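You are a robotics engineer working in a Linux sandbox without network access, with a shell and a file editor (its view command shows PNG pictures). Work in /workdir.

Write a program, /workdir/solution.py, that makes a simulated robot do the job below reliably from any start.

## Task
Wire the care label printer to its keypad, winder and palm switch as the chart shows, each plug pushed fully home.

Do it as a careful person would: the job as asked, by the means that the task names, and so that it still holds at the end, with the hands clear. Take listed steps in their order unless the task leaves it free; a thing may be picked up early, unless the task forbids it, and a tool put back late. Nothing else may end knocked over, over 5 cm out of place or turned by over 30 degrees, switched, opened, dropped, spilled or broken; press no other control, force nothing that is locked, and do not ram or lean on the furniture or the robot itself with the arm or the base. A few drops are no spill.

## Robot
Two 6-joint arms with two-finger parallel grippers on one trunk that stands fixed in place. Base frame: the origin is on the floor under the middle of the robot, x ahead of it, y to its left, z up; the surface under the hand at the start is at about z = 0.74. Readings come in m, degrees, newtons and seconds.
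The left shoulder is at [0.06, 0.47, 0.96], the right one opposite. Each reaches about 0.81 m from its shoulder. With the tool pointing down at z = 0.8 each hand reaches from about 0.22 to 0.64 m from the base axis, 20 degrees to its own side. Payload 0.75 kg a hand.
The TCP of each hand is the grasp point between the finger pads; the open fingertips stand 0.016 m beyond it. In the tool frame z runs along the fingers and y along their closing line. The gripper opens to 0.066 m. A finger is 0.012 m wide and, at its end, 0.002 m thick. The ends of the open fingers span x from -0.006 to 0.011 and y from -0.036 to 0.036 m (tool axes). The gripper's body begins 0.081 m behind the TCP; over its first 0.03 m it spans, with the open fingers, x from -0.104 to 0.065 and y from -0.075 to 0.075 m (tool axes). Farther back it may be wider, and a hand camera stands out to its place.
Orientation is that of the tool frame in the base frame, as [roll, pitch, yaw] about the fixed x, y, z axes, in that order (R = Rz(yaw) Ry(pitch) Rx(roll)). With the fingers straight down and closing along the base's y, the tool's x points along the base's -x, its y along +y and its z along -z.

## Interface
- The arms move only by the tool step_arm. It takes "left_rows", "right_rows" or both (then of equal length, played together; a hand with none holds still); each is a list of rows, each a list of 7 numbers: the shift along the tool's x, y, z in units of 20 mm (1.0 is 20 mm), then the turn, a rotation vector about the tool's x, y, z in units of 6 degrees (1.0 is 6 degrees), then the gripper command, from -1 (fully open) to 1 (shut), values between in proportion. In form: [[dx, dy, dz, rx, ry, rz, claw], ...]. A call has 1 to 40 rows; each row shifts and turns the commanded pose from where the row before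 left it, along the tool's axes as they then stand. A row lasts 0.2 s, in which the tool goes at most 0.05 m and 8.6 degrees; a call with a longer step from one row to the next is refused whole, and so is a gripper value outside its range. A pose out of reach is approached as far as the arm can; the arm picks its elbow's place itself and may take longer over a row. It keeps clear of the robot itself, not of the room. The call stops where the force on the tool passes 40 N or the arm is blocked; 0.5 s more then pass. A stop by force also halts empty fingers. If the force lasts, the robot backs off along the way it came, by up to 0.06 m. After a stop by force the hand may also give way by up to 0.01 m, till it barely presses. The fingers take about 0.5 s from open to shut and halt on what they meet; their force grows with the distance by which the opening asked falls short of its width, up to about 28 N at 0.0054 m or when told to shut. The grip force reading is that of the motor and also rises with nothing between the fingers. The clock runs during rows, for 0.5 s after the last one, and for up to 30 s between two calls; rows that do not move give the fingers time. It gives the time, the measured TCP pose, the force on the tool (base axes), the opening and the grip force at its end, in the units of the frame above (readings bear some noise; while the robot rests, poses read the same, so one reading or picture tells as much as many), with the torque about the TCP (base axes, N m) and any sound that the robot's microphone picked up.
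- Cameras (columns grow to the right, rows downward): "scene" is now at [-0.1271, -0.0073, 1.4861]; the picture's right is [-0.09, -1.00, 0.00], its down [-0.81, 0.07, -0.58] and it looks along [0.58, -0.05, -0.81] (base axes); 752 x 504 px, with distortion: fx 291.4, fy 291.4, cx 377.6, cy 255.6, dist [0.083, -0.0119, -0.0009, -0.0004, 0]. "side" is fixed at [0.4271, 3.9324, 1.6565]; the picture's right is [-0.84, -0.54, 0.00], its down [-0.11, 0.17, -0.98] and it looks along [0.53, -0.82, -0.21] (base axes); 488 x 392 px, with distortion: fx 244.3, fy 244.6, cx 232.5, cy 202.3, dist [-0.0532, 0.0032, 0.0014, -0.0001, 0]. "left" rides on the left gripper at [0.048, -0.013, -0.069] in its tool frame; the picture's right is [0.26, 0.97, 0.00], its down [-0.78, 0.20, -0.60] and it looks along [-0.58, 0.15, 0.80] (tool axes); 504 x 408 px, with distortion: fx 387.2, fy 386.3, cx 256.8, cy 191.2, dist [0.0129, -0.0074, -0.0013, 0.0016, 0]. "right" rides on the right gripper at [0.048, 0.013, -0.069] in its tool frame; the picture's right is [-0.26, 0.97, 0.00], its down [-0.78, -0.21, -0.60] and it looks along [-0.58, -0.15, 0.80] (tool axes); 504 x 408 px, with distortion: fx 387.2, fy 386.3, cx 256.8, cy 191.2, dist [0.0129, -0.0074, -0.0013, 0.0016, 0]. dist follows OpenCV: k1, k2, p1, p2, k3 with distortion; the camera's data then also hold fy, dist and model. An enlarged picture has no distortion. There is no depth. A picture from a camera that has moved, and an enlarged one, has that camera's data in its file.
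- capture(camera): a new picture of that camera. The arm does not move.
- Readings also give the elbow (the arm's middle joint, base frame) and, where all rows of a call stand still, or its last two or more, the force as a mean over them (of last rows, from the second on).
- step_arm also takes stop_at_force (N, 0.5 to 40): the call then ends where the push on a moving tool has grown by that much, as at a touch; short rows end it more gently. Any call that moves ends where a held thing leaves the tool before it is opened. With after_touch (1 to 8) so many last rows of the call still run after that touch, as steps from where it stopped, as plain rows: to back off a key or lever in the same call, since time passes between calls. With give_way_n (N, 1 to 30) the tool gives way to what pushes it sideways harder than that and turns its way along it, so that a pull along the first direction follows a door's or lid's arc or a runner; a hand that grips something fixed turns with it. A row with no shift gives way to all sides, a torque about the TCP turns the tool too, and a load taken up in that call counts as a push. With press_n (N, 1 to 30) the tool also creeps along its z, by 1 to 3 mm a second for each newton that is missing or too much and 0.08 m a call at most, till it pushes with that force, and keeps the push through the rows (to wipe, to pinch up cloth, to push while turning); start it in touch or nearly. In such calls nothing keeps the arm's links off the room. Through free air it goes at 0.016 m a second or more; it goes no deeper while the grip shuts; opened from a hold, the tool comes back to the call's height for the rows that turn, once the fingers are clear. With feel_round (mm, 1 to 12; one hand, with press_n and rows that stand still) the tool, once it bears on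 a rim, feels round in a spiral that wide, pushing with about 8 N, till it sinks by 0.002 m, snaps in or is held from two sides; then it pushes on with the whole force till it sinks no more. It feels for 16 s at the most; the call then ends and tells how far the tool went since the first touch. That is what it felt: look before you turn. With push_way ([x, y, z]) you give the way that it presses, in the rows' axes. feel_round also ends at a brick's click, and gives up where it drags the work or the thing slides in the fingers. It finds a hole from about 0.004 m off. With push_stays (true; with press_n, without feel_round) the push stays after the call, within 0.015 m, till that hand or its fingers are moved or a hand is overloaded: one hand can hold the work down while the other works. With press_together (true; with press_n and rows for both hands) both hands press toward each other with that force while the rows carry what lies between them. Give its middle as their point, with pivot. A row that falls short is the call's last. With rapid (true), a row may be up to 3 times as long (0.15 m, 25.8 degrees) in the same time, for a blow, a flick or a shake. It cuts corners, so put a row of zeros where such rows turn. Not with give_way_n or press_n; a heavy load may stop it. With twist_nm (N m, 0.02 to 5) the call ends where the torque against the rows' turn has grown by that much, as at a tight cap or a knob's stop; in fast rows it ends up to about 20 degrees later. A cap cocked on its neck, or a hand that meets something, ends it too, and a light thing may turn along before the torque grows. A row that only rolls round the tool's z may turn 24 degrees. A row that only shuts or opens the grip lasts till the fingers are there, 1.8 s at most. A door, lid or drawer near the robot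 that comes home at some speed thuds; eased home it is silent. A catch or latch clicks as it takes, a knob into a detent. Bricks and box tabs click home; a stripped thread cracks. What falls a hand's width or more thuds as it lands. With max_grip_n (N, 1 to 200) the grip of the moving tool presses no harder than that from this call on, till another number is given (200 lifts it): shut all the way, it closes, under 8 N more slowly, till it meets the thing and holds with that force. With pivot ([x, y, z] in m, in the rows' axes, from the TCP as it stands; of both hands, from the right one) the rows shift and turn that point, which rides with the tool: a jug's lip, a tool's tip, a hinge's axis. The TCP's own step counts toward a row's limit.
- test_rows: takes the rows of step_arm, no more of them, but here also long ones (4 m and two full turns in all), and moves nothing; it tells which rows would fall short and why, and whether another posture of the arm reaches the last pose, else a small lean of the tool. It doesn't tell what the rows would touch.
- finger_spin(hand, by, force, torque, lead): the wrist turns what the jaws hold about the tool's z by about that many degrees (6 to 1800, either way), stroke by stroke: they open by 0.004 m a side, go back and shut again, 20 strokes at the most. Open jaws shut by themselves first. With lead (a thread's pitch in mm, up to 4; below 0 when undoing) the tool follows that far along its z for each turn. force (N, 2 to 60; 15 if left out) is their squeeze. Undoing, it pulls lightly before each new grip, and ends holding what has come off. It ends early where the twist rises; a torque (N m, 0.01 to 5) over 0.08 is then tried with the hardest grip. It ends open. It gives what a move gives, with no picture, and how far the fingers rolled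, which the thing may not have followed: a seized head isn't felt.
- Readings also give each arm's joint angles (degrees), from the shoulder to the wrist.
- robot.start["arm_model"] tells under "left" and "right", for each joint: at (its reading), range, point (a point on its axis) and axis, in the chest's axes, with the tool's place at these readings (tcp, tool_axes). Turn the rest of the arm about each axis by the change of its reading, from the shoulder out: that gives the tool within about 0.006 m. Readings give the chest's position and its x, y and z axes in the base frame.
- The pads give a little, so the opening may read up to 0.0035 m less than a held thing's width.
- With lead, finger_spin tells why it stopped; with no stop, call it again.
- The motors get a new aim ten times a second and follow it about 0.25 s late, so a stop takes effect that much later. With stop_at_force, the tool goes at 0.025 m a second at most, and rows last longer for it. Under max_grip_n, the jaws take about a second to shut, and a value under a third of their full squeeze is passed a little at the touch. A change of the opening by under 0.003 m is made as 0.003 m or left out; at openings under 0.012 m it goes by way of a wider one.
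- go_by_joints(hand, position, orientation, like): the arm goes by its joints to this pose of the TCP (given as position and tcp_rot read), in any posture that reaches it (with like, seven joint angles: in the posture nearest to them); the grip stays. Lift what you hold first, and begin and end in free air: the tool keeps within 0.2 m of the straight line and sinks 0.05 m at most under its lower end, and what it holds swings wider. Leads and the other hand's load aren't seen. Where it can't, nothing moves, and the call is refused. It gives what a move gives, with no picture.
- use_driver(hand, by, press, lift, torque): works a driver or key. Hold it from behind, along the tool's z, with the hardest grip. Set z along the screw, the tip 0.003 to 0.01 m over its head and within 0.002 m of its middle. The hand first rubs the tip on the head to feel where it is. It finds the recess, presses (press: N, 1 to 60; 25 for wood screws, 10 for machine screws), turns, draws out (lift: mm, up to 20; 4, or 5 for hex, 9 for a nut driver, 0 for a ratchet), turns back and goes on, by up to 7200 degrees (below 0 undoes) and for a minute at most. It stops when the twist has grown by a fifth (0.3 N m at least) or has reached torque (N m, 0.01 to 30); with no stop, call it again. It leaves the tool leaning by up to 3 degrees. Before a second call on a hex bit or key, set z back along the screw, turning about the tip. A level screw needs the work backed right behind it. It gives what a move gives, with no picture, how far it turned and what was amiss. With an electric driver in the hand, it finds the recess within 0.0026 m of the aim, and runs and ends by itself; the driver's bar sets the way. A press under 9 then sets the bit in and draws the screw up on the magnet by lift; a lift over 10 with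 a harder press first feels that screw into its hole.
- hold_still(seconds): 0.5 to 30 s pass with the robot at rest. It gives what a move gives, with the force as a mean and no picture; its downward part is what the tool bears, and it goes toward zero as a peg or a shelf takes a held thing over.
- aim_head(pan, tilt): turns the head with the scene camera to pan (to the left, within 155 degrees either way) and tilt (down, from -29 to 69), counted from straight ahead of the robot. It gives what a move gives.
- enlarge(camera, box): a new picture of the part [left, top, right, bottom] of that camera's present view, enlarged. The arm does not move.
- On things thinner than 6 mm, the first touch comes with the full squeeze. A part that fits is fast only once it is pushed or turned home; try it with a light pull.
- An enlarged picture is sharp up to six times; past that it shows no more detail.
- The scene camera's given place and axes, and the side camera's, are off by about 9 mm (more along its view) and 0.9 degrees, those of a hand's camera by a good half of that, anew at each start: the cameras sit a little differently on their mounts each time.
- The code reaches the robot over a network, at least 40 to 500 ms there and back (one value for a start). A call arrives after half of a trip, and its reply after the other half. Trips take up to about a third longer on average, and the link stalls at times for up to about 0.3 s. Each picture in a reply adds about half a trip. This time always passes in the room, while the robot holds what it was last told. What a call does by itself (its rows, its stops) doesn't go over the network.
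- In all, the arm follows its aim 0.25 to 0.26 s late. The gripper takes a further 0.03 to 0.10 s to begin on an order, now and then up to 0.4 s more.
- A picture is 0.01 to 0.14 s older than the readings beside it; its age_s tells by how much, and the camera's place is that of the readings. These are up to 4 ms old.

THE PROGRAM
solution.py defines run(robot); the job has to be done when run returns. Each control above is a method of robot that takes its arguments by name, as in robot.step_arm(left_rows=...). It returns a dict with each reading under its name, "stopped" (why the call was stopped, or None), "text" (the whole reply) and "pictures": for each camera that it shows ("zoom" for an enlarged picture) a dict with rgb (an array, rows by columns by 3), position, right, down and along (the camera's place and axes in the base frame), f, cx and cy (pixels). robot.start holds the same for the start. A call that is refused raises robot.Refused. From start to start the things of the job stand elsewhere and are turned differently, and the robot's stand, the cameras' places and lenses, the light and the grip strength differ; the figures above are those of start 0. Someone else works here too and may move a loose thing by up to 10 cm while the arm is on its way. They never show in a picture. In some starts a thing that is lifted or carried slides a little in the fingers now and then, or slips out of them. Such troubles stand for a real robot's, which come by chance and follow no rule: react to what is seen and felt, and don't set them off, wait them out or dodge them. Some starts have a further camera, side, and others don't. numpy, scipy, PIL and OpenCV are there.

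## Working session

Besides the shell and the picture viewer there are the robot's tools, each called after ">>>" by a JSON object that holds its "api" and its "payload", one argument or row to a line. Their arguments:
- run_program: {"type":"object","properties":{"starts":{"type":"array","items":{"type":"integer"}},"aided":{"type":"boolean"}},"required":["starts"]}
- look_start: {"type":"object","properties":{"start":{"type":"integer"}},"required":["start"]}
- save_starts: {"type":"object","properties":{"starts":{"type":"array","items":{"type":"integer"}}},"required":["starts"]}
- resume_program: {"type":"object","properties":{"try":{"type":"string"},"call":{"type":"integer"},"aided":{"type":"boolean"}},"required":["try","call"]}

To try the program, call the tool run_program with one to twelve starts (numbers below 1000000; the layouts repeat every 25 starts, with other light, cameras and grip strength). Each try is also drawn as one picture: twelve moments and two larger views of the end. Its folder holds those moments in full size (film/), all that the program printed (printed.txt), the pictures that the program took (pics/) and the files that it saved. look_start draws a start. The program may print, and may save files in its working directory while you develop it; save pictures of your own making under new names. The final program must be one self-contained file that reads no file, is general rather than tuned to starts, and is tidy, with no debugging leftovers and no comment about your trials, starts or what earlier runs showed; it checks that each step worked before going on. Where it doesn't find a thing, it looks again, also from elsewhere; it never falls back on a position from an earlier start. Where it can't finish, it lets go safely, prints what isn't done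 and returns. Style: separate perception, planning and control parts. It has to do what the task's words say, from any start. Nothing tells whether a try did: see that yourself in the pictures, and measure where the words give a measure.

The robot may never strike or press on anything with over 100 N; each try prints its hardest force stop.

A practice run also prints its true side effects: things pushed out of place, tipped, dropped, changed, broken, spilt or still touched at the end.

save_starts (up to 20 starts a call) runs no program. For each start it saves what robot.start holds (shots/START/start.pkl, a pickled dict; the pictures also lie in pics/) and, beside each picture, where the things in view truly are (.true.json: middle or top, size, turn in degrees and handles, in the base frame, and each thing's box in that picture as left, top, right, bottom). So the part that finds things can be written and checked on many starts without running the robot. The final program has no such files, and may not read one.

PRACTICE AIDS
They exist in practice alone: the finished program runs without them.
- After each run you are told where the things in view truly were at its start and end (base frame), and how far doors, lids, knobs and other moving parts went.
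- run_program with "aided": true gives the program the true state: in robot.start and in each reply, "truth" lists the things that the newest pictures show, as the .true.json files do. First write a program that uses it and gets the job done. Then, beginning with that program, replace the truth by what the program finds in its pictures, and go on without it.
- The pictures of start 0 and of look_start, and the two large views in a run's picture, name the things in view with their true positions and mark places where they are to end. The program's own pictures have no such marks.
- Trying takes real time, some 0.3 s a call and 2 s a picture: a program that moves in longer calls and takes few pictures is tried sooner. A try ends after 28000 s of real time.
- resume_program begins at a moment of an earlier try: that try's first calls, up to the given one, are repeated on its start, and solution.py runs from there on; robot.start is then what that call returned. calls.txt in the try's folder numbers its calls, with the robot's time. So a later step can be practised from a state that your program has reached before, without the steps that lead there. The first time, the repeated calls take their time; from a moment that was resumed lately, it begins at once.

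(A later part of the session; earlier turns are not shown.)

```bash
cd /workdir && cat src/30_faces.py src/40_plugs.py
```

```text
# ======================================================================================
# Perception: the devices' front faces
# ======================================================================================

class Picture:
    """An undistorted picture. Poses handed to perception are in its camera's frame."""

    def __init__(self, data):
        self.rgb = np.asarray(data["rgb"]).astype(np.float32)
        self.f = data["f"]
        self.lens = np.array([[self.f, 0, data["cx"]], [0, self.f, data["cy"]], [0, 0, 1]])
        self.size = np.array(self.rgb.shape[1::-1])
        self.hidden = []    # convex polygons that the fingers cover

    def project(self, points):
        seen = np.asarray(points) @ self.lens.T
        return seen[..., :2] / seen[..., 2:]

    def rays(self, pixels):
        return np.c_[pixels, np.ones(len(pixels))] @ inv(self.lens).T

    def holds(self, pixels, margin=0):
        return np.all((pixels >= margin) & (pixels <= self.size - 1 - margin), axis=-1)

    def shows(self, pixels, margin):
        """Which pixels lie inside the picture and off the fingers, both by a margin."""
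        return np.all([self.holds(pixels, margin)]
                      + [depth_inside(shape, pixels) < -margin for shape in self.hidden], axis=0)


class Sheet:
    """A pixel grid on the plane x = 0 of a face frame; y and z in mm."""

    def __init__(self, half_width, half_height, scale):
        self.scale = scale
        self.corner = np.array([half_width, half_height], float)
        self.size = (int(2 * half_width * scale), int(2 * half_height * scale))

    def pixels(self, yz):
        return (self.corner - yz) * self.scale

    def places(self, pixels):
        return self.corner - np.asarray(pixels) / self.scale

    def rectify(self, picture, image, face):
        to_plane = np.array([[-MM / self.scale, 0, self.corner[0] * MM],
                             [0, -MM / self.scale, self.corner[1] * MM], [0, 0, 1]])
        warp = picture.lens @ face[:3, 1:] @ to_plane
        return cv2.warpPerspective(image, warp, self.size,
                                   flags=cv2.INTER_LINEAR | cv2.WARP_INVERSE_MAP)


def rounded_box(half_y, half_z, radius):
    angles = np.radians([a + 90 * q for q in range(4) for a in range(0, 91, 10)])
    signs = np.repeat([(1, 1), (-1, 1), (-1, -1), (1, -1)], 10, axis=0)
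    return signs * (half_y - radius, half_z - radius) + radius * np.c_[np.cos(angles),
                                                                       np.sin(angles)]


def ink_of(image, scale):
    """Small dark marks, whatever the brightness of their ground."""
    side = int(9 * scale) | 1
    ground = cv2.morphologyEx(image, cv2.MORPH_CLOSE, np.ones((side, side), np.uint8))
    return cv2.GaussianBlur((ground - image) / (ground + 25), (0, 0), 1.3 * scale)


def peak_offset(scores, at):
    """Sub-pixel place of the peak at an index of a row of scores; None at the row's ends."""
    if len(scores) == 1:
        return 0.0
    if not 0 < at < len(scores) - 1:
        return None
    a, b, c = scores[at - 1:at + 2]
    return at - len(scores) // 2 + (a - c) / min(2 * (a - 2 * b + c), -1e-9)


class FaceFinder:
    """Finds one device's face in a picture by its print, sockets and panel."""

    FINE = 5.0
    COARSE = 0.7

    def __init__(self, device):
        self.device = device
        self.sheet = Sheet(device.width / 2 + 14, 54, self.FINE)
        self.patches = []   # lowest y and z, highest y and z, which of the two it measures
        self.template = self._draw()

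    def _draw(self):
        device, fine = self.device, 4
        canvas = np.full(np.array(self.sheet.size[::-1]) * fine, 200 * device.case_shade, np.uint8)

        def fill(outlines, shade):
            points = [(self.sheet.pixels(o) * fine + (fine - 1) / 2) * 16 for o in outlines]
            cv2.fillPoly(canvas, [np.int32(p.round()) for p in points], shade, shift=4)

        def mark(outlines, margin):
            fill(outlines, 35)
            self.patches.append((outlines[0].min(0) - margin, outlines[0].max(0) + margin, (1, 1)))

        half, (low, high) = device.width / 2 * PANEL_SHARE, PANEL_Z
        fill([rounded_box(half, (high - low) / 2, 2.0) + (0, (high + low) / 2)], 200)
        for text, z, height, ys in device.words:
            for letter, y in zip(text, ys):
                outlines = [np.array([p.split(",") for p in part.split()], float)
                            for part in GLYPHS[letter].split(";")]
                mark([o * (-height / 100, height / 100) + (y, z) for o in outlines], 1.0)
        for _, kind, y in device.sockets:
            hole = rounded_box(6.7, 2.85, 0.1) if kind == "flat" else rounded_box(3.75, 3.75, 3.75)
            mark([hole + (y, 0)], 2.0)
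        for y, z in itertools.product(np.linspace(10 - half, half - 10, int(half / 8)), PANEL_Z):
            self.patches.append((np.array([y - 5, z - 2]), np.array([y + 5, z + 2]), (0, 1)))
        for y, z in itertools.product((-half, half), (-10, 6, 22)):
            self.patches.append((np.array([y - 2, z - 5]), np.array([y + 2, z + 5]), (1, 0)))
        return cv2.resize(canvas, self.sheet.size, interpolation=cv2.INTER_AREA).astype(np.float32)

    def search(self, picture, camera, around, depths, yaws):
        """Likely poses of the face, best first: the picture is laid on upright planes through
        `around`, moved by each depth and turned by each yaw, and matched with the print."""
        small = cv2.resize(self.template, None, fx=self.COARSE / self.FINE,
                           fy=self.COARSE / self.FINE, interpolation=cv2.INTER_AREA)
        rim = int(12 * self.COARSE)
        wanted = ink_of(small, self.COARSE)[rim:-rim, rim:-rim]
        wanted = (wanted - wanted.mean()) / norm(wanted - wanted.mean())
        ones = np.ones_like(wanted)
        strip = Sheet(self.device.width / 2 + 150, 85, self.COARSE)
        blur = 0.4 * picture.f * MM / norm(around - camera[:3, 3]) / self.COARSE
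        image = cv2.GaussianBlur(picture.rgb[..., self.device.channel], (0, 0), blur)
        found = []
        for depth, yaw in itertools.product(depths, yaws):
            plane = inv(camera) @ level(around + (depth, 0, 0), yaw)
            ink = ink_of(strip.rectify(picture, image, plane), self.COARSE)
            total, squares = (cv2.matchTemplate(a, ones, cv2.TM_CCORR) for a in (ink, ink * ink))
            energy = np.sqrt(squares - total ** 2 / ones.size + 0.05 ** 2 * ones.size)
            _, score, _, at = cv2.minMaxLoc(cv2.matchTemplate(ink, wanted, cv2.TM_CCORR) / energy)
            middle = np.array(at) - rim + self.sheet.corner * self.COARSE
            found.append((score, plane @ shift(0, *strip.places(middle) * MM)))
        return [face for score, face in sorted(found, key=lambda f: -f[0]) if score > 0.25]

    def _match(self, picture, face, reach, least):
        """Each patch that is seen within `reach` mm of where it should be: its place on the
        face, the camera ray it is seen on, and the directions it measures."""
        sheet = self.sheet
        seen = sheet.rectify(picture, picture.rgb[..., self.device.channel], face)
        steps = picture.project(apply(face, [(0, 0, 0), (0, MM, 0), (0, 0, MM)]))
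        blur = np.hypot(0.9 * self.FINE / norm(steps[1:] - steps[0], axis=1), 0.4 * reach)
        template = cv2.GaussianBlur(self.template, (0, 0), sigmaX=blur[0], sigmaY=blur[1])
        seen = cv2.GaussianBlur(seen, (0, 0), 0.4 * reach)
        matches = []
        for low, high, measures in self.patches:
            corners = [(0, y * MM, z * MM) for y in (low[0], high[0]) for z in (low[1], high[1])]
            if not picture.shows(picture.project(apply(face, corners)), 2).all():
                continue
            (u0, v0), (u1, v1) = sheet.pixels(high).astype(int), sheet.pixels(low).astype(int)
            du, dv = int(reach * self.FINE) * np.array(measures)
            window, patch = seen[v0 - dv:v1 + dv, u0 - du:u1 + du], template[v0:v1, u0:u1]
            scores = cv2.matchTemplate(window, patch, cv2.TM_CCOEFF_NORMED)
            _, score, _, (u, v) = cv2.minMaxLoc(scores)
            offset = peak_offset(scores[v], u), peak_offset(scores[:, u], v)
            if score < least or None in offset:
                continue
            there = window[v:v + v1 - v0, u:u + u1 - u0]
            if not 0.35 < (there.std() / there.mean()) / (patch.std() / patch.mean()) < 1.9:
                continue
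            place = (low + high) / 2
            ray = apply(face, np.r_[0, place - np.array(offset) / self.FINE] * MM)
            matches.append((place, ray, measures))
        return [np.array(column) for column in zip(*matches)]

    def fit(self, picture, guess, doubt, reaches):
        """Refines a guess that is good to `doubt` (a twist's spread). Gives the pose, its
        information matrix and the places (y, z) of the marks that agree, or None."""
        face, twist = guess, np.zeros(6)
        for reach in reaches:
            matches = self._match(picture, face, reach, 0.7 if reach > 2 else 0.86)
            if not matches or matches[2].all(axis=1).sum() < 2:
                return None
            places, rays, measures = matches
            slack = max(0.08, 0.06 * reach)

            def misfit(twist):
                back = inv(guess @ from_twist(twist))
                eye, along = back[:3, 3], rays @ back[:3, :3].T
                hits = eye[1:] - along[:, 1:] * eye[0] / along[:, :1]
                off = (hits / MM - places) * measures / slack
                return np.r_[(off / (1 + off ** 2 / 4) ** 0.35).ravel(), twist / doubt]

            solved = least_squares(misfit, twist, x_scale=doubt, max_nfev=25)
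            twist, face = solved.x, guess @ from_twist(solved.x)
        agree = np.abs(solved.fun[:-6]).reshape(-1, 2).max(axis=1) < 2.2
        return face, solved.jac.T @ solved.jac, places[agree & measures.all(axis=1)]


# ======================================================================================
# Perception: fingers and plugs, by their outlines
# ======================================================================================

def sample(image, pixels):
    where = [pixels[..., 1], pixels[..., 0]]
    if image.ndim == 2:
        return map_coordinates(image, where, order=1, mode="nearest")
    return np.stack([sample(image[..., c], pixels) for c in range(image.shape[2])], axis=-1)


def colour_map(picture, colour):
    """High where the picture has the colour; a step of about 1 at a plug's outline."""
    red, green, blue = np.moveaxis(np.log(cv2.GaussianBlur(picture.rgb, (0, 0), 0.8) + 12), -1, 0)
    if colour == "red":
        return red - np.maximum(green, blue)
    if colour == "blue":
        return blue - (red + green) / 2
    return -np.maximum.reduce([red, green, blue])


def finger_shapes(picture, tool, gap):
    """The two fingers as polygons in the picture, the one that the camera sits behind first."""
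    near = np.sign(inv(tool)[1, 3])
    shapes = []
    for side in (near, -near):
        points = (np.vstack([FINGER_OUTLINE, FINGER_ROOT]) + (0, gap / 2, 0)) * (1, side, 1)
        pixels = picture.project(apply(tool, points))
        shapes.append(pixels[hull_of(pixels)])
    return shapes


def outline(picture, plug, pose, with_pin=False, step=MM):
    """Points of the plug on its visible outline, their outward normals in the picture and
    whether each belongs to the pin."""
    seen = {name: picture.project(apply(pose, cloud)) for name, cloud in plug.parts.items()}
    hulls = {name: hull_of(pixels) for name, pixels in seen.items()}
    scale = picture.f * MM / pose[2, 3]
    found = []
    for name in ("body", "boot", "pin") if with_pin and "pin" in seen else ("body", "boot"):
        loop = np.r_[hulls[name], hulls[name][0]]
        cloud, pixels = plug.parts[name][loop], seen[name][loop]
        run = np.r_[0, np.cumsum(norm(np.diff(pixels, axis=0), axis=1))]
        at = np.arange(0, run[-1], scale * step / MM * (0.5 if name == "pin" else 1))
        points = np.stack([np.interp(at, run, cloud[:, k]) for k in range(3)], axis=1)
        along = np.diff(pixels, axis=0)[np.searchsorted(run, at, side="right") - 1]
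        normals = np.c_[along[:, 1], -along[:, 0]] / norm(along, axis=1)[:, None]
        there = picture.project(apply(pose, points))
        keep = picture.shows(there, 0.6 * scale)
        for other in seen:
            if other != name and (name, other) != ("body", "pin"):
                keep &= depth_inside(seen[other][hulls[other]], there) < -0.6 * scale
        found.append((points[keep], normals[keep], np.full(keep.sum(), name == "pin")))
    return [np.concatenate(column) for column in zip(*found)]


def find_edges(picture, colours, pixels, normals, reach, any_colour=False):
    """Looks along each normal for the place where the colour ends (where `any_colour` is set,
    for any edge). Gives those pixels and whether each is a clear edge."""
    steps = np.arange(-reach - 2, reach + 2.01, 0.5)
    lines = pixels[:, None] + normals[:, None] * steps[:, None]
    smooth = cv2.GaussianBlur(picture.rgb, (0, 0), 0.8)
    change = norm(np.gradient(sample(smooth, lines), 0.5, axis=1), axis=2)
    fall = -np.gradient(sample(colours, lines), 0.5, axis=1)
    strength = np.where(np.reshape(any_colour, (-1, 1)), change / 120, fall)
    rows = np.arange(len(pixels))
    best = (strength * np.exp(-0.4 * (steps / reach) ** 2))[:, 4:-4].argmax(axis=1) + 4
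    clear = strength[rows, best] > 0.035
    near = best[:, None] + np.arange(-3, 4)
    best = near[rows, change[rows[:, None], near].argmax(axis=1)]
    a, b, c = (change[rows, best + k] for k in (-1, 0, 1))
    offset = steps[best] + 0.5 * np.clip((a - c) / np.minimum(2 * (a - 2 * b + c), -1e-6), -1, 1)
    return pixels + normals * offset[:, None], clear


def step_score(picture, colours, pixels, normals, width):
    """How well outlines (the last two axes of `pixels`) lie on the edge of a colour."""
    step = sample(colours, pixels - normals * width) - sample(colours, pixels + normals * width)
    return (np.clip(step / 0.45, -1, 1) * picture.holds(pixels)).mean(axis=-1)


def soften(misfit):
    return misfit / (1 + misfit ** 2 / 4) ** 0.35


def fit_fingers(views, tool):
    """Corrects the tool's pose in the hand camera's frame by the fingers' outlines in some
    (picture, gap) views. Gives the pose and the share of the outline that agrees."""
    shares = np.concatenate([k + (np.arange(n) + 0.5) / n for k, n in enumerate((14, 5, 14))])
    line = np.stack([np.interp(shares, range(4), FINGER_OUTLINE[:, k]) for k in range(3)], axis=1)
    along = np.diff(FINGER_OUTLINE, axis=0)[shares.astype(int)]
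    along = np.vstack([along, along * (-1, 1, -1)])
    lines = [np.vstack([(line + (0, gap / 2, 0)) * (1, s, 1) for s in (1, -1)]) for _, gap in views]
    maps = [colour_map(picture, "black") for picture, _ in views]

    def seen(picture, points, pose):
        pixels = picture.project(apply(pose, points))
        way = picture.project(apply(pose, points + along * 1e-3)) - pixels
        return pixels, np.c_[way[:, 1], -way[:, 0]] / norm(way, axis=1)[:, None]

    grid = np.array(list(itertools.product(np.arange(-18, 18.1, 1.5) * MM, repeat=3)))
    scores = sum(step_score(picture, colours, picture.project(apply(tool, points + grid[:, None])),
                            seen(picture, points, tool)[1], 5)
                 for (picture, _), colours, points in zip(views, maps, lines))
    twist, doubt = np.r_[grid[scores.argmax()], 0, 0, 0], spread(6 * MM, 0.4 * DEG)
    for reach in (8, 5, 3):
        edges = []
        for (picture, _), colours, points in zip(views, maps, lines):
            pixels, normals = seen(picture, points, tool @ from_twist(twist))
            found, clear = find_edges(picture, colours, pixels, normals, reach)
            keep = clear & picture.holds(pixels, reach + 3)
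            edges.append((picture, points[keep], found[keep], normals[keep]))

        def misfit(twist):
            pose = tool @ from_twist(twist)
            off = [((picture.project(apply(pose, points)) - found) * normals).sum(axis=1)
                   for picture, points, found, normals in edges]
            return np.r_[soften(np.concatenate(off) / (reach / 6)), twist / doubt]

        solved = least_squares(misfit, twist, x_scale=doubt, max_nfev=20)
        twist = solved.x
    return tool @ from_twist(twist), (np.abs(solved.fun[:-6]) < 2).sum() / sum(map(len, lines))
```

```bash
cd /workdir && cat src/45_plugfit.py src/50_calibration.py; ls runs | tail -15
```

```text
class PlugFinder:
    """Fits one kind of plug to a picture."""

    def __init__(self, picture, plug):
        self.picture, self.plug = picture, plug
        self.colours = colour_map(picture, plug.colour)

    def _slide(self, guess, shifts):
        """The best of some shifts of a guess, with its score."""
        picture = self.picture
        points, normals, _ = outline(picture, self.plug, guess, step=1.5 * MM)
        if len(points) < 20:
            return 0.0, guess
        pixels = picture.project(apply(guess, points + shifts[:, None]))
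        width = 1.0 + picture.f * MM / guess[2, 3]
        scores = step_score(picture, self.colours, pixels, normals, width) - norm(shifts, axis=1)
        return scores.max(), guess @ shift(*shifts[scores.argmax()])

    def _refine(self, guess, doubt, with_pin):
        picture, twist = self.picture, np.zeros(6)
        scale = picture.f * MM / guess[2, 3]

        def posed(twist):
            return guess @ PLUG_MIDDLE @ from_twist(twist) @ inv(PLUG_MIDDLE)

        for reach in (2.5, 1.5, 1.0, 0.7):
            points, normals, pin = outline(picture, self.plug, posed(twist),
                                           with_pin and reach < 1.5)
            if len(points) < 25:
                return posed(twist), 0.0
            pixels = picture.project(apply(posed(twist), points))
            found, clear = find_edges(picture, self.colours, pixels, normals,
                                      max(2.0, reach * scale), pin)
            slack = max(0.5, 0.25 * reach * scale)

            def misfit(twist):
                off = ((picture.project(apply(posed(twist), points)) - found) * normals).sum(axis=1)
                return np.r_[soften(off * clear / slack) / 2, twist / doubt]

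            solved = least_squares(misfit, twist, x_scale=doubt, max_nfev=15)
            twist = solved.x
        return posed(twist), (clear & (np.abs(solved.fun[:-6]) < 0.9))[~pin].mean()

    def fit(self, guesses, search, doubt, with_pin=True):
        """The plug's pose and the share of its visible outline that agrees with it. One of the
        guesses is right to within `search` (mm along its axes) and a twist's spread `doubt`."""
        shifts = np.array(list(itertools.product(*(range(-s, s + 1) for s in search)))) * MM
        slid = sorted((self._slide(guess, shifts) for guess in guesses), key=lambda s: -s[0])
        fits = [self._refine(pose, doubt, with_pin) for score, pose in slid[:4] if score > 0.25]
        return max(fits, key=lambda fit: fit[1], default=(guesses[0], 0.0))

    def on_bench(self, camera):
        """The plugs that lie on the bench, as poses in the base frame: patches of the plug's
        colour and size are tried in all directions."""
        bench = float(np.median(self.colours))
        masked = self.colours.copy()
        for polygon in self.picture.hidden:
            cv2.fillConvexPoly(masked, np.int32(polygon), bench)
        top_view = np.array([[MM, 0, 0.1], [0, MM, -0.7], [0, 0, BENCH_Z + 0.01], [0, 0, 1]])
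        above = cv2.warpPerspective(masked, self.picture.lens @ inv(camera)[:3] @ top_view,
                                    (600, 1200), borderValue=bench,
                                    flags=cv2.INTER_LINEAR | cv2.WARP_INVERSE_MAP)
        thick = cv2.morphologyEx(above, cv2.MORPH_OPEN, disc(11))
        alone = thick - cv2.morphologyEx(thick, cv2.MORPH_OPEN, disc(35))
        _, _, stats, middles = cv2.connectedComponentsWithStats(np.uint8(alone > 0.35))
        found = []
        for area, middle in zip(stats[1:, cv2.CC_STAT_AREA], middles[1:]):
            if 250 < area < 2200:
                x, y = (top_view @ np.r_[middle, 1])[:2]
                guesses = [inv(camera) @ lying_at(x, y, yaw) for yaw in np.arange(0, 360, 12) * DEG]
                pose, share = self.fit(guesses, (6, 3, 0), ON_BENCH)
                if share > 0.72:
                    found.append(camera @ pose)
        return found


def disc(size):
    return cv2.getStructuringElement(cv2.MORPH_ELLIPSE, (size, size))


def lying_at(x, y, yaw):
    """The pose of a plug that lies flat on the bench with its middle at x, y."""
    return level((x, y, BENCH_Z + PLUG_THICKNESS / 2), yaw) @ inv(PLUG_MIDDLE)


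def laid_flat(pose):
    return lying_at(*(pose @ PLUG_MIDDLE)[:2, 3], heading(pose))


def turned(pose, x=0.0, y=0.0, z=0.0):
    """A plug's pose, turned about its middle."""
    return pose @ PLUG_MIDDLE @ turn(x, y, z) @ inv(PLUG_MIDDLE)


ON_BENCH = np.array([5 * MM, 5 * MM, 2 * MM, 2 * DEG, 2 * DEG, 10 * DEG])
IN_HAND = np.array([2 * MM, 0.7 * MM, 2 * MM, 2 * DEG, 4 * DEG, 2 * DEG])
IN_SOCKET = np.array([5 * MM, 0.6 * MM, 0.4 * MM, 2 * DEG, 1 * DEG, 1.5 * DEG])


# ======================================================================================
# Estimation: where the hand and the devices truly are
# ======================================================================================

class Kinematics:
    """One arm as its motors read it."""

    USED = [0, 1, 3, 4, 5, 6]

    def __init__(self, model, chest):
        self.home = np.radians(model["at"])[self.USED]
        self.limits = np.radians(model["range"])[self.USED]
        axes = np.array(model["axis"])[self.USED] @ chest[:3, :3].T
        self.axes = axes / norm(axes, axis=1, keepdims=True)
        self.points = apply(chest, np.array(model["point"])[self.USED])
        tool_axes = Rotation.from_matrix(np.transpose(model["tool_axes"])).as_matrix()
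        self.tool = chest @ pose_of(tool_axes, model["tcp"])

    def chain(self, joints):
        """The tool's pose, and each joint's axis and a point on it."""
        pose, axes, points = np.eye(4), [], []
        for axis, point, angle in zip(self.axes, self.points, joints - self.home):
            axes.append(pose[:3, :3] @ axis)
            points.append(apply(pose, point))
            rotation = cv2.Rodrigues(axis * angle)[0]
            pose = pose @ pose_of(rotation, point - rotation @ point)
        return pose @ self.tool, np.array(axes), np.array(points)

    def forward(self, joints):
        return self.chain(joints)[0]

    def jacobian(self, joints, point):
        _, axes, points = self.chain(joints)
        return np.vstack([np.cross(axes, point - points).T, axes.T])

    def inverse(self, goal, joints):
        """The joints nearest to the given ones that reach a pose, or None."""
        for _ in range(40):
            pose = self.forward(joints)
            error = np.r_[goal[:3, 3] - pose[:3, 3], to_twist(goal @ inv(pose))[3:]]
            if np.abs(error).max() < 1e-6:
                inside = (self.limits[:, 0] < joints) & (joints < self.limits[:, 1])
                return joints if inside.all() else None
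            slope = self.jacobian(joints, pose[:3, 3])
            step = np.linalg.solve(slope.T @ slope + 1e-6 * np.eye(6), slope.T @ error)
            joints = joints + step / max(1, np.abs(step).max() / 0.3)
        return None


class Calibration:
    """A Kalman filter over one arm's joint offsets and sag, its camera's mount, the bench's
    height and the devices' places. Each sight of a device's face refines them all."""

    OFFSETS, SAG, MOUNT, BENCH = slice(0, 6), slice(6, 9), slice(9, 15), 15

    def __init__(self, kinematics, fingers):
        self.kinematics = kinematics
        self.fingers = fingers      # the tool's pose in the camera's frame
        doubt = np.r_[[1.5 * DEG] * 6, [4 * DEG] * 3, spread(MM, 0.4 * DEG), MM]
        self.state, self.covariance = np.zeros(len(doubt)), np.diag(doubt ** 2)
        self.slots = {}
        self.last_joints = None

    def _bend(self, joints, state):
        pose, axes, points = self.kinematics.chain(joints)
        levers = np.cross(axes, points[4] - points)[:, 2]
        levers[4] = np.cross(axes[4], pose[:3, 3] - points[4])[2]
        bend = state[self.OFFSETS].copy()
        bend[[1, 2, 4]] += levers[[1, 2, 4]] * state[self.SAG]
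        return bend

    def _camera(self, joints, state):
        tool = self.kinematics.forward(joints + self._bend(joints, state))
        return shift(z=state[self.BENCH]) @ tool @ inv(self.fingers) @ from_twist(state[self.MOUNT])

    def _face(self, device, state):
        x, y, yaw = state[self.slots[device]]
        return level((x, y, BENCH_Z + SOCKET_HEIGHT), yaw)

    def camera(self, joints):
        return self._camera(joints, self.state)

    def face(self, device):
        return self._face(device, self.state)

    def joints_for(self, tool, near):
        """The joint readings at which the tool truly has a pose, or None."""
        mount = inv(self.fingers) @ from_twist(self.state[self.MOUNT])
        bent = self.kinematics.inverse(
            shift(z=-self.state[self.BENCH]) @ tool @ inv(self.fingers) @ inv(mount), near)
        return None if bent is None else bent - self._bend(bent - self._bend(bent, self.state),
                                                           self.state)

    def _place(self, device, face):
        """Takes a device to stand at about this pose, wherever it stood before."""
        if device not in self.slots:
            self.slots[device] = slice(len(self.state), len(self.state) + 3)
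            self.state = np.r_[self.state, 0, 0, 0]
            self.covariance = np.pad(self.covariance, (0, 3))
        slot = self.slots[device]
        self.state[slot] = face[0, 3], face[1, 3], heading(face)
        self.covariance[slot, :] = self.covariance[:, slot] = 0
        self.covariance[slot, slot] = np.diag([0.03, 0.03, 10 * DEG]) ** 2

    def loosen(self, device):
        """Allows for a device to have slid a little."""
        slot = self.slots[device]
        self.covariance[slot, slot] += np.diag([4 * MM, 4 * MM, 3 * DEG]) ** 2

    def observe(self, joints, device, seen, information):
        """Takes in a face's pose in the camera's frame. If that is far from what was expected,
        the device has moved."""
        if device not in self.slots or not self._update(joints, device, seen, information, 6):
            self._place(device, self.camera(joints) @ seen)
            self._update(joints, device, seen, information, 12)

    def _update(self, joints, device, seen, information, limit):
        if self.last_joints is not None:
            drift = (0.12 * DEG) ** 2 * (0.02 + norm(joints - self.last_joints))
            self.covariance[self.OFFSETS, self.OFFSETS] += drift * np.eye(6)
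        self.last_joints = joints
        noise = inv(information) + np.diag(spread(0.15 * MM, 0.15 * DEG) ** 2)

        def misfit(state):
            return to_twist(inv(seen) @ inv(self._camera(joints, state)) @ self._face(device, state))

        state = self.state
        for _ in range(3):
            error = misfit(state)
            slope = np.array([misfit(state + step) - error
                              for step in 1e-6 * np.eye(len(state))]).T / 1e-6
            error = error + slope @ (self.state - state)
            weight = inv(slope @ self.covariance @ slope.T + noise)
            gain = self.covariance @ slope.T @ weight
            state = self.state - gain @ error
        if error @ weight @ error > limit ** 2:
            return False
        self.state = state
        self.covariance = self.covariance - gain @ slope @ self.covariance
        self.covariance = (self.covariance + self.covariance.T) / 2
        return True


023_start3
024_start3
025_start3
026_start0
026_start5
026_start6
026_start7
026_start8
026_start9
027_start9
028_start10
028_start11
028_start12
028_start13
028_start14
```

>>> {"api": "run_program", "payload": {
  "starts": [13,9,3,10,0,8],
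  "aided": true
}}

```text
start 13: the program ran to its end; ended at 653 s after 399 calls; force stops 0; side effects: none; picture: runs/029_start13/film.png
truly, at the start (base frame, m): black lead middle [0.295, 0.026, 0.743]; black plug middle [0.418, 0.064, 0.747], turned -119.0 degrees; black plug middle [0.328, -0.098, 0.747], turned -119.0 degrees; blue lead middle [0.288, -0.266, 0.743]; blue plug middle [0.401, -0.218, 0.747], turned -108.0 degrees; blue plug middle [0.352, -0.371, 0.747], turned -108.0 degrees; red lead middle [0.273, -0.313, 0.743]; red plug middle [0.384, -0.152, 0.747], turned -85.0 degrees; palm switch middle [0.393, -0.478, 0.77], turned -85.0 degrees; label keypad middle [0.583, 0.099, 0.782], turned -61.0 degrees; care label printer middle [0.566, -0.164, 0.82], turned -98.0 degrees; label winder middle [0.578, -0.378, 0.807], turned -88.0 degrees
truly, at the end (base frame, m): black lead middle [0.415, -0.016, 0.763]; black plug middle [0.514, 0.06, 0.785], turned -61.0 degrees; black plug middle [0.499, -0.079, 0.785], turned -98.0 degrees; blue lead middle [0.409, -0.304, 0.774]; blue plug middle [0.488, -0.228, 0.785], turned -98.0 degrees; blue plug middle [0.511, -0.381, 0.785], turned -88.0 degrees; red lead middle [0.345, -0.297, 0.752]; red plug middle [0.499, -0.154, 0.785], turned -98.0 degrees; palm switch middle [0.393, -0.478, 0.77], turned -85.0 degrees; label winder middle [0.579, -0.378, 0.807], turned -88.0 degrees; care label printer middle [0.566, -0.164, 0.82], turned -98.0 degrees; label keypad middle [0.583, 0.099, 0.782], turned -61.0 degrees
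black plug in OUT of the keypad: the plug is no longer where it was
black plug in OUT of the keypad: the plug is no longer where it was
black plug in OUT of the keypad: the plug is no longer where it was
blue plug in IN of the winder: the winder is no longer where it was
done: black plug in DATA of the printer
done: black plug in OUT of the keypad
done: blue plug in WINDER of the printer
done: blue plug in IN of the winder
done: red plug in SWITCH of the printer

start 9: the program ran to its end; ended at 544 s after 337 calls; force stops 0; side effects: none; picture: runs/029_start9/film.png
truly, at the start (base frame, m): black lead middle [0.278, 0.058, 0.743]; black plug middle [0.384, 0.13, 0.747], turned -102.0 degrees; black plug middle [0.346, -0.051, 0.747], turned -102.0 degrees; blue lead middle [0.246, -0.249, 0.743]; blue plug middle [0.277, -0.131, 0.747], turned -55.0 degrees; blue plug middle [0.368, -0.263, 0.747], turned -55.0 degrees; red lead middle [0.312, -0.274, 0.744]; red plug middle [0.436, -0.123, 0.747], turned -89.0 degrees; palm switch middle [0.417, -0.448, 0.77], turned -89.0 degrees; label winder middle [0.605, -0.378, 0.807], turned -98.0 degrees; care label printer middle [0.562, -0.146, 0.82], turned -88.0 degrees; label keypad middle [0.606, 0.075, 0.782], turned -104.0 degrees; wiring chart middle [0.789, -0.15, 0.935], turned -90.0 degrees
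truly, at the end (base frame, m): black lead middle [0.42, 0.025, 0.767]; black plug middle [0.529, 0.094, 0.785], turned -104.0 degrees; black plug middle [0.481, -0.072, 0.784], turned -90.0 degrees; blue lead middle [0.426, -0.297, 0.765]; blue plug middle [0.496, -0.222, 0.785], turned -89.0 degrees; blue plug middle [0.538, -0.369, 0.785], turned -98.0 degrees; red lead middle [0.371, -0.286, 0.754]; red plug middle [0.494, -0.147, 0.785], turned -89.0 degrees; palm switch middle [0.417, -0.448, 0.77], turned -89.0 degrees; label winder middle [0.605, -0.378, 0.807], turned -98.0 degrees; care label printer middle [0.562, -0.146, 0.82], turned -88.0 degrees
done: black plug in DATA of the printer
done: black plug in OUT of the keypad
done: blue plug in WINDER of the printer
done: blue plug in IN of the winder
done: red plug in SWITCH of the printer

start 3: the program ran to its end; ended at 609 s after 327 calls; force stops 0; side effects: none; picture: runs/029_start3/film.png
truly, at the start (base frame, m): black lead middle [0.271, -0.007, 0.743]; black plug middle [0.341, 0.101, 0.747], turned -79.0 degrees; black plug middle [0.377, -0.08, 0.747], turned -79.0 degrees; blue lead middle [0.348, -0.291, 0.743]; blue plug middle [0.438, -0.208, 0.747], turned -88.0 degrees; blue plug middle [0.443, -0.368, 0.747], turned -88.0 degrees; red lead middle [0.312, -0.29, 0.743]; red plug middle [0.443, -0.146, 0.747], turned -92.0 degrees; label winder middle [0.587, -0.369, 0.807], turned -82.0 degrees; palm switch middle [0.409, -0.47, 0.77], turned -92.0 degrees; label keypad middle [0.551, 0.078, 0.782], turned -83.0 degrees; care label printer middle [0.586, -0.149, 0.82], turned -83.0 degrees
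truly, at the end (base frame, m): black lead middle [0.396, -0.021, 0.766]; black plug middle [0.473, 0.068, 0.785], turned -83.0 degrees; black plug middle [0.499, -0.085, 0.784], turned -82.0 degrees; blue lead middle [0.432, -0.314, 0.774]; blue plug middle [0.529, -0.232, 0.785], turned -83.0 degrees; blue plug middle [0.52, -0.379, 0.785], turned -82.0 degrees; red lead middle [0.352, -0.296, 0.752]; red plug middle [0.519, -0.157, 0.785], turned -83.0 degrees; palm switch middle [0.409, -0.47, 0.77], turned -92.0 degrees; label winder middle [0.587, -0.369, 0.807], turned -82.0 degrees; care label printer middle [0.587, -0.149, 0.82], turned -83.0 degrees; label keypad middle [0.551, 0.078, 0.782], turned -83.0 degrees
done: black plug in OUT of the keypad
done: black plug in DATA of the printer
done: blue plug in WINDER of the printer
done: blue plug in IN of the winder
done: red plug in SWITCH of the printer

start 10: the program ran to its end; ended at 672 s after 370 calls; force stops 0; side effects: none; picture: runs/029_start10/film.png
truly, at the start (base frame, m): black lead middle [0.274, 0.056, 0.743]; black plug middle [0.4, 0.084, 0.747], turned -123.0 degrees; black plug middle [0.298, -0.07, 0.747], turned -122.0 degrees; blue lead middle [0.293, -0.17, 0.744]; blue plug middle [0.383, -0.086, 0.747], turned -86.0 degrees; blue plug middle [0.389, -0.246, 0.748], turned -88.0 degrees; red lead middle [0.326, -0.284, 0.743]; red plug middle [0.442, -0.127, 0.747], turned -87.0 degrees; label keypad middle [0.595, 0.078, 0.782], turned -103.0 degrees; palm switch middle [0.441, -0.453, 0.77], turned -86.0 degrees; label winder middle [0.593, -0.371, 0.807], turned -85.0 degrees; care label printer middle [0.561, -0.141, 0.82], turned -90.0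 degrees; wiring chart middle [0.789, -0.15, 0.935], turned -90.0 degrees
truly, at the end (base frame, m): black lead middle [0.413, 0.027, 0.769]; black plug middle [0.519, 0.096, 0.785], turned -103.0 degrees; black plug middle [0.483, -0.067, 0.785], turned -90.0 degrees; blue lead middle [0.42, -0.303, 0.775]; blue plug middle [0.494, -0.217, 0.785], turned -90.0 degrees; blue plug middle [0.525, -0.376, 0.785], turned -86.0 degrees; red lead middle [0.352, -0.284, 0.752]; red plug middle [0.494, -0.142, 0.785], turned -90.0 degrees; palm switch middle [0.441, -0.453, 0.77], turned -86.0 degrees; label winder middle [0.593, -0.371, 0.807], turned -85.0 degrees; care label printer middle [0.562, -0.141, 0.82], turned -90.0 degrees; label keypad middle [0.595, 0.078, 0.782], turned -103.0 degrees
black plug in DATA of the printer: the plug has shifted in the fingers
done: black plug in DATA of the printer
done: black plug in OUT of the keypad
done: blue plug in WINDER of the printer
done: blue plug in IN of the winder
done: red plug in SWITCH of the printer

start 0: the program ran to its end; ended at 497 s after 326 calls; force stops 0; side effects: none; picture: runs/029_start0/film.png
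truly, at the start (base frame, m): black lead middle [0.353, 0.043, 0.743]; black plug middle [0.463, 0.11, 0.747], turned -105.0 degrees; black plug middle [0.415, -0.069, 0.747], turned -105.0 degrees; blue lead middle [0.32, -0.35, 0.743]; blue plug middle [0.368, -0.231, 0.747], turned -57.0 degrees; blue plug middle [0.431, -0.377, 0.747], turned -57.0 degrees; red lead middle [0.3, -0.339, 0.743]; red plug middle [0.396, -0.161, 0.747], turned -69.0 degrees; palm switch middle [0.44, -0.484, 0.77], turned -79.0 degrees; label keypad middle [0.589, 0.069, 0.782], turned -105.0 degrees; label winder middle [0.594, -0.389, 0.807], turned -96.0 degrees; care label printer middle [0.59, -0.152, 0.82], turned -91.0 degrees
truly, at the end (base frame, m): black lead middle [0.425, 0.016, 0.769]; black plug middle [0.513, 0.088, 0.785], turned -105.0 degrees; black plug middle [0.512, -0.076, 0.784], turned -91.0 degrees; blue lead middle [0.43, -0.3, 0.774]; blue plug middle [0.52, -0.226, 0.785], turned -91.0 degrees; blue plug middle [0.526, -0.382, 0.785], turned -96.0 degrees; red lead middle [0.38, -0.309, 0.753]; red plug middle [0.522, -0.151, 0.785], turned -91.0 degrees; palm switch middle [0.44, -0.484, 0.77], turned -79.0 degrees; label winder middle [0.594, -0.389, 0.807], turned -96.0 degrees; care label printer middle [0.59, -0.152, 0.82], turned -91.0 degrees; label keypad middle [0.589, 0.069, 0.782], turned -105.0 degrees
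done: black plug in DATA of the printer
done: black plug in OUT of the keypad
done: blue plug in WINDER of the printer
done: blue plug in IN of the winder
done: red plug in SWITCH of the printer

start 8: the program ran to its end; ended at 792 s after 537 calls; force stops 0; side effects: none; picture: runs/029_start8/film.png
truly, at the start (base frame, m): black lead middle [0.301, 0.04, 0.743]; black plug middle [0.375, 0.146, 0.747], turned -81.0 degrees; black plug middle [0.403, -0.037, 0.747], turned -81.0 degrees; blue lead middle [0.242, -0.186, 0.744]; blue plug middle [0.338, -0.111, 0.747], turned -91.0 degrees; blue plug middle [0.331, -0.27, 0.748], turned -94.0 degrees; red lead middle [0.291, -0.329, 0.743]; red plug middle [0.389, -0.16, 0.747], turned -80.0 degrees; label keypad middle [0.555, 0.07, 0.782], turned -91.0 degrees; palm switch middle [0.424, -0.484, 0.77], turned -80.0 degrees; label winder middle [0.557, -0.376, 0.807], turned -93.0 degrees; care label printer middle [0.568, -0.151, 0.82], turned -82.0 degrees
truly, at the end (base frame, m): black lead middle [0.389, -0.012, 0.767]; black plug middle [0.476, 0.072, 0.785], turned -91.0 degrees; black plug middle [0.48, -0.088, 0.784], turned -82.0 degrees; blue lead middle [0.356, -0.238, 0.759]; blue plug middle [0.511, -0.235, 0.785], turned -83.0 degrees; blue plug middle [0.331, -0.331, 0.752], turned -138.0 degrees; red lead middle [0.353, -0.316, 0.752]; red plug middle [0.501, -0.16, 0.785], turned -82.0 degrees; palm switch middle [0.424, -0.484, 0.77], turned -80.0 degrees; label winder middle [0.557, -0.376, 0.807], turned -93.0 degrees; care label printer middle [0.568, -0.151, 0.82], turned -82.0 degrees; label keypad middle [0.555, 0.07, 0.782], turned -91.0 degrees
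blue plug in IN of the winder: the winder is no longer where it was
blue plug in IN of the winder: the winder is no longer where it was
blue plug in IN of the winder: the winder is no longer where it was
blue plug in IN of the winder: the winder is no longer where it was
blue plug in IN of the winder: the plug has shifted in the fingers
blue plug in IN of the winder: the winder is no longer where it was
blue plug in IN of the winder: the winder is no longer where it was
blue plug in IN of the winder: the plug has shifted in the fingers
blue plug in IN of the winder: the plug has shifted in the fingers
done: black plug in OUT of the keypad
done: black plug in DATA of the printer
done: blue plug in WINDER of the printer
NOT done: blue plug in IN of the winder
done: red plug in SWITCH of the printer
```

```bash
cd /workdir && python dev/sumlog.py 029; cat dev/pic.py dev/off.py dev/mont.py
```

```text
== 029_start0
49 DATA: poke(1.2,1.1,-0.9) F9.5*@88(9.2,0.4,-1.1)>9.4 share0.76@96 INSP(0.2,-0.6,-0.2,p-0.5)
102 OUT: poke(0.5,-1.1,0.1) F8.0*@137(9.4,0.1,-0.3)>9.5 share0.79@146 INSP(1.1,0.5,-0.4,p-0.1)
152 WINDER: poke(3.3,0.5,0.) F11.0*@192(30.4,0.,1.1)>31.9 INSP(0.9,0.3,0.4,p0.1)
205 IN: poke(3.9,0.4,0.4) F12.5*@242(31.6,-0.,0.5)>31.7 INSP(0.3,0.1,0.3,p0.3)
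255 SWITCH: poke(1.9,0.6,-0.6) F12.5*@294(30.,1.1,1.8)>31.4 INSP(0.3,0.1,0.2,p0.5)
 share0.77@307 INSP(0.,-0.3,-0.,p-0.4)
 share0.83@313 INSP(1.,0.3,-0.2,p-0.1)
 INSP(0.2,0.2,0.2,p0.2)
 INSP(0.2,0.1,0.3,p0.3)
 ['326', '497.4']
== 029_start10
52 DATA: !!the plug has shifted in the fingers@87
91 DATA: poke(0.3,1.4,0.5) F8.0*@128(9.,-0.5,0.5)>9.2 INSP(0.4,-0.3,0.2,p-0.)
142 OUT: poke(-0.,-1.2,0.1) F9.5*@176(8.8,-0.,0.2)>8.9 INSP(0.2,0.4,0.1,p-0.2)
191 WINDER: poke(2.,1.4,0.1) F11.0*@232(30.8,-0.1,1.1)>31.6 INSP(0.4,0.3,0.4,p0.)
245 IN: poke(1.9,-0.,-0.2) F11.0*@283(29.5,0.4,1.3)>30.9 INSP(0.1,0.1,0.6,p-0.2)
296 SWITCH: poke(1.,0.3,-1.2) F9.5*@338(31.2,0.2,0.4)>31.3 INSP(0.2,-0.,0.3,p0.2)
 INSP(0.2,-0.1,0.4,p-0.6)
 INSP(0.4,0.4,0.3,p-0.3)
 INSP(0.2,0.3,0.4,p-0.1)
 INSP(0.1,0.1,0.7,p-0.2)
 ['370', '672.1']
== 029_start13
46 DATA: noglimpse poke(-0.3,1.5,0.2) F8.0*@85(8.5,-0.7,0.5)>8.7 INSP(-0.,0.2,0.1,p-0.5)
99 OUT: share0.53@108 !!the plug is no longer where it was@112
116 OUT: share0.5@123 !!the plug is no longer where it was@127
131 OUT: share0.5@140 !!the plug is no longer where it was@144
149 WINDER: share0.8@158 poke(2.8,0.6,0.4) F9.5*@186(30.2,0.7,0.5)>30.5 share0.83@194 INSP(0.5,0.4,0.2,p-0.3)
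199 IN: noglimpse !!the winder is no longer where it was@227
231 IN: poke(0.9,-0.5,-1.2) F12.5*@270(29.9,0.4,0.7)>30.4 INSP(-0.1,0.2,0.5,p-0.5)
283 SWITCH: poke(2.,1.,0.1) F9.5*@317(29.9,-0.,0.1)>31. INSP(0.4,0.3,0.1,p-0.2)
331 OUT: poke(0.4,1.3,-3.5) F11.0*@367(10.2,0.2,-0.7)>10. INSP(-0.1,0.2,0.4,p0.)
 INSP(0.3,0.2,0.2,p-0.7)
 share0.81@387 INSP(0.8,-0.3,-0.4,p-0.2)
 INSP(-0.1,0.2,0.5,p-0.5)
 INSP(0.4,0.2,0.1,p-0.2)
 ['399', '652.5']
== 029_start3
48 OUT: poke(0.3,-0.7,0.4) F8.0*@82(9.,0.7,0.2)>9.5 INSP(0.3,0.,-0.1,p0.4)
96 DATA: share0.77@108 noglimpse poke(-0.2,1.1,-1.1) F9.5*@130(8.,0.,-0.1)>8.1 share0.81@138 INSP(-0.9,-0.3,0.2,p-1.)
143 WINDER: share0.81@152 poke(1.4,1.6,-0.2) F11.0*@186(29.1,1.7,1.8)>30.2 INSP(0.4,0.3,0.2,p0.4)
199 IN: poke(2.2,0.4,0.3) F11.0*@238(30.,0.6,0.7)>30.8 INSP(0.2,0.1,0.5,p-0.1)
251 SWITCH: poke(1.6,1.3,0.3) F11.0*@295(31.,1.3,1.2)>31.1 INSP(0.4,0.2,0.3,p0.1)
 INSP(0.4,-0.2,0.1,p-0.2)
 share0.72@315 INSP(0.,-0.8,-0.1,p-0.8)
 INSP(0.1,0.3,0.3,p0.2)
 INSP(0.3,0.1,0.5,p-0.1)
 ['327', '608.7']
== 029_start8
48 OUT: poke(0.2,-1.2,0.4) F11.0*@88(9.,0.2,0.2)>9.2 INSP(0.5,0.4,-0.,p0.1)
102 DATA: poke(1.1,-0.4,-0.6) F14.0*@137(8.9,-0.4,-0.6)>8.9 INSP(-0.2,-0.9,-0.2,p-0.6)
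150 WINDER: poke(2.1,-0.2,-0.6) F11.0*@189(31.4,0.5,0.4)>31.5 INSP(0.5,0.2,0.1,p0.5)
202 IN: share0.82@210 share0.84@216 noglimpse !!the winder is no longer where it was@232
236 IN: share0.78@244 noglimpse !!the winder is no longer where it was@263
267 IN: share0.81@273 share0.83@275 noglimpse !!the winder is no longer where it was@295
299 SWITCH: poke(2.3,0.3,-0.4) F12.5*@340(31.8,0.5,1.1)>31.7 INSP(0.6,0.1,0.4,p0.1)
353 IN: share0.82@361 share0.7@364 share0.78@366 share0.78@366 noglimpse !!the winder is no longer where it was@380
384 IN: share0.83@390 !!the plug has shifted in the fingers@403
407 IN: noglimpse !!the winder is no longer where it was@433
437 IN: noglimpse !!the winder is no longer where it was@467
471 IN: !!the plug has shifted in the fingers@490
494 IN: !!the plug has shifted in the fingers@514 share0.78@519 INSP(0.9,0.7,-0.4,p-0.1)
 INSP(-0.5,-0.1,0.3,p-0.8)
 INSP(0.2,0.3,0.1,p0.3)
 INSP(0.2,0.1,0.2,p0.2)
 ['537', '791.7']
== 029_start9
47 DATA: poke(0.2,0.,-3.) F2.0@82(0.3,-0.9,-3.) poke(0.3,0.5,-2.) F12.5*@102(11.1,-0.5,-1.5)>11.1 share0.8@110 INSP(-1.2,-0.8,-0.1,p-0.7)
116 OUT: noglimpse poke(0.9,-0.4,0.4) F8.0*@147(8.4,0.1,0.3)>8.4 INSP(-0.5,-0.,0.5,p-0.8)
161 WINDER: poke(1.8,0.8,-0.3) F9.5*@196(31.3,-0.3,0.4)>31.5 INSP(0.4,0.2,0.2,p0.3)
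209 IN: poke(1.6,0.2,-1.) F11.0*@251(31.6,0.3,0.7)>31.7 INSP(0.,0.1,0.5,p-0.2)
264 SWITCH: poke(0.8,-0.6,-1.9) F11.0*@305(32.6,-0.1,0.9)>33.5 INSP(0.2,0.,0.1,p0.3)
 INSP(-0.6,0.,0.1,p-1.4)
 INSP(-0.2,-0.2,0.6,p-0.9)
 INSP(0.3,0.3,0.2,p0.2)
 INSP(-0.,0.1,0.5,p-0.2)
 ['337', '544.3']
import glob,json,cv2,numpy as np
def pic_of(d,n):
    """file of the picture taken in call n"""
    calls=[l.split() for l in open(d+'/calls.txt')];k=[int(c[0]) for c in calls if c[-1]=='enlarge'].index(n)
    return sorted(glob.glob(d+'/pics/*_zoom.png'))[k]
def data_of(d,n):
    f=pic_of(d,n);j=json.load(open(f[:-3]+'json'));j['rgb']=cv2.imread(f)[...,::-1].copy();return j
if __name__=='__main__':
    import sys;print(*[pic_of('/workdir/runs/'+sys.argv[1],int(n)) for n in sys.argv[2:]])
import pickle,sys,glob;sys.path.insert(0,'/workdir/dev')
from core import *
np.set_printoptions(precision=1, suppress=True, linewidth=220)
DEVS={d.name:d for d in (PRINTER,WINDER,KEYPAD)};LINKS=list(itertools.chain(*CHART))
class Fake:
    def __init__(s,start): s.start=start
def job_at(tr,n=None):
    d='/workdir/runs/'+tr;n=n or min(int(f.split('/')[-1][:-4]) for f in glob.glob(d+'/snap/*'))
    S=pickle.load(open(f'{d}/snap/{n}.pkl','rb'));J=Job(Fake(pickle.load(open(d+'/start.pkl','rb'))));J.faces.update({DEVS[k]:v for k,v in S['faces'].items()})
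    for side,h in J.hands.items():
        c,s=h.calibration,S['hands'][side];c.state=s['state'];c.covariance=s['cov'];c.fingers=s['fingers'];c.slots={DEVS[k]:v for k,v in s['slots'].items()}
    return J
import sys,cv2,numpy as np,os
# usage: mont.py out cols files...   (ROT=1 turns by 180, SC=scale)
out=sys.argv[1];cols=int(sys.argv[2]);fs=sys.argv[3:]
sc=float(os.environ.get('SC',1))
ims=[]
for f in fs:
    im=cv2.imread(f)
    if os.environ.get('ROT'): im=im[::-1,::-1].copy()
    if sc!=1: im=cv2.resize(im,None,fx=sc,fy=sc,interpolation=cv2.INTER_AREA if sc<1 else cv2.INTER_CUBIC)
    cv2.putText(im,os.path.basename(f)[:-4],(3,14),0,0.5,(255,0,255),1)
    ims.append(im)
H=max(i.shape[0] for i in ims);W=max(i.shape[1] for i in ims)
n=-(-len(ims)//cols)
M=np.zeros((n*H,cols*W,3),np.uint8)
for k,i in enumerate(ims):
    M[k//cols*H:k//cols*H+i.shape[0],k%cols*W:k%cols*W+i.shape[1]]=i
cv2.imwrite(out,M)
```

```bash
cd /workdir && sed -n '/^202 /,/^236 /p' runs/029_start8/log.txt; sed -n '/^99 /,/^116 /p' runs/029_start13/log.txt; python dev/pic.py 029_start8 >/dev/null; grep -n enlarge runs/029_start8/calls.txt | sed -n '60,80p'
```

```text
202 310.8 plug 0.0 [ 0. -0.  0.  0. -0.  0.]
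202 310.8 plug 0.0 [ 0.  0.  0. -0.  0.  0.]
202 310.8 inspect blue plug in IN of the winder None
205 315.0 found 1.0 [ 330.3 -349.4  744.9    0.3    0.7  -48.9]
208 321.1 plug 0.86 [-1.   0.1 -0.6 -1.5 -0.4 -0.1]
210 323.0 plug 0.82 [-0.9  0.5  0.5 -0.7 -0.4 -0.3]
216 328.6 plug 0.84 [-0.7  0.3  0.8  1.   0.1 -0.1]
218 330.5 plug 0.97 [-0.1  0.8  0.3 -0.1 -0.   0.1]
221 335.7 plug 0.97 [-0.1 -0.1  0.  -0.2 -0.3 -0.2]
223 337.7 face winder 2 None None
224 337.7 plug 0.99 [-0.3  0.   0.2 -0.4  0.4 -0.1]
232 353.1 PRINT blue plug in IN of the winder: the winder is no longer where it was
235 357.6 face winder 3 8 [-0.1  0.1 -0.1 -0.   0.  -0.1]
236 357.6 plug 0.0 [-0.  0. -0. -0.  0. -0.]
99 171.7 plug 0.0 [-0. -0. -0. -0.  0. -0.]
99 171.7 plug 0.3 [ 2.6  1.8 -1.6 -0.8  1.8  8.3]
99 171.7 inspect black plug in OUT of the keypad None
102 177.6 found 1.0 [440.3  66.  747.8  -1.4   0.9 -23.9]
106 185.2 plug 0.95 [ 1.9 -0.5 -0.8  0.7 -0.7  0.9]
108 187.4 plug 0.53 [-3.2 -2.5  0.9 -1.4  2.4  0.4]
112 194.6 PRINT black plug in OUT of the keypad: the plug is no longer where it was
115 199.9 face keypad 3 8 [ 0.2  0.3 -0.2 -0.   0.3  0. ]
116 199.9 plug 0.24 [ 0.4  1.1 -1.  -0.7  2.1  0.2]
201:201 310.9 s enlarge
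202:202 311.1 s enlarge
205:205 315.1 s enlarge
208:208 321.2 s enlarge
210:210 323.1 s enlarge
216:216 328.7 s enlarge
218:218 330.6 s enlarge
221:221 335.8 s enlarge
223:223 337.8 s enlarge
224:224 337.9 s enlarge
235:235 357.7 s enlarge
236:236 357.9 s enlarge
239:239 361.9 s enlarge
242:242 368.3 s enlarge
244:244 370.2 s enlarge
247:247 372.9 s enlarge
249:249 374.8 s enlarge
252:252 380.2 s enlarge
254:254 382.2 s enlarge
255:255 382.4 s enlarge
266:266 402.7 s enlarge
```

```bash
cd /workdir && ROT=1 python dev/mont.py v/a.png 3 $(python dev/pic.py 029_start8 223 254 286) $(python dev/pic.py 029_start13 102 106 108) 
```

```text
(no output)
```

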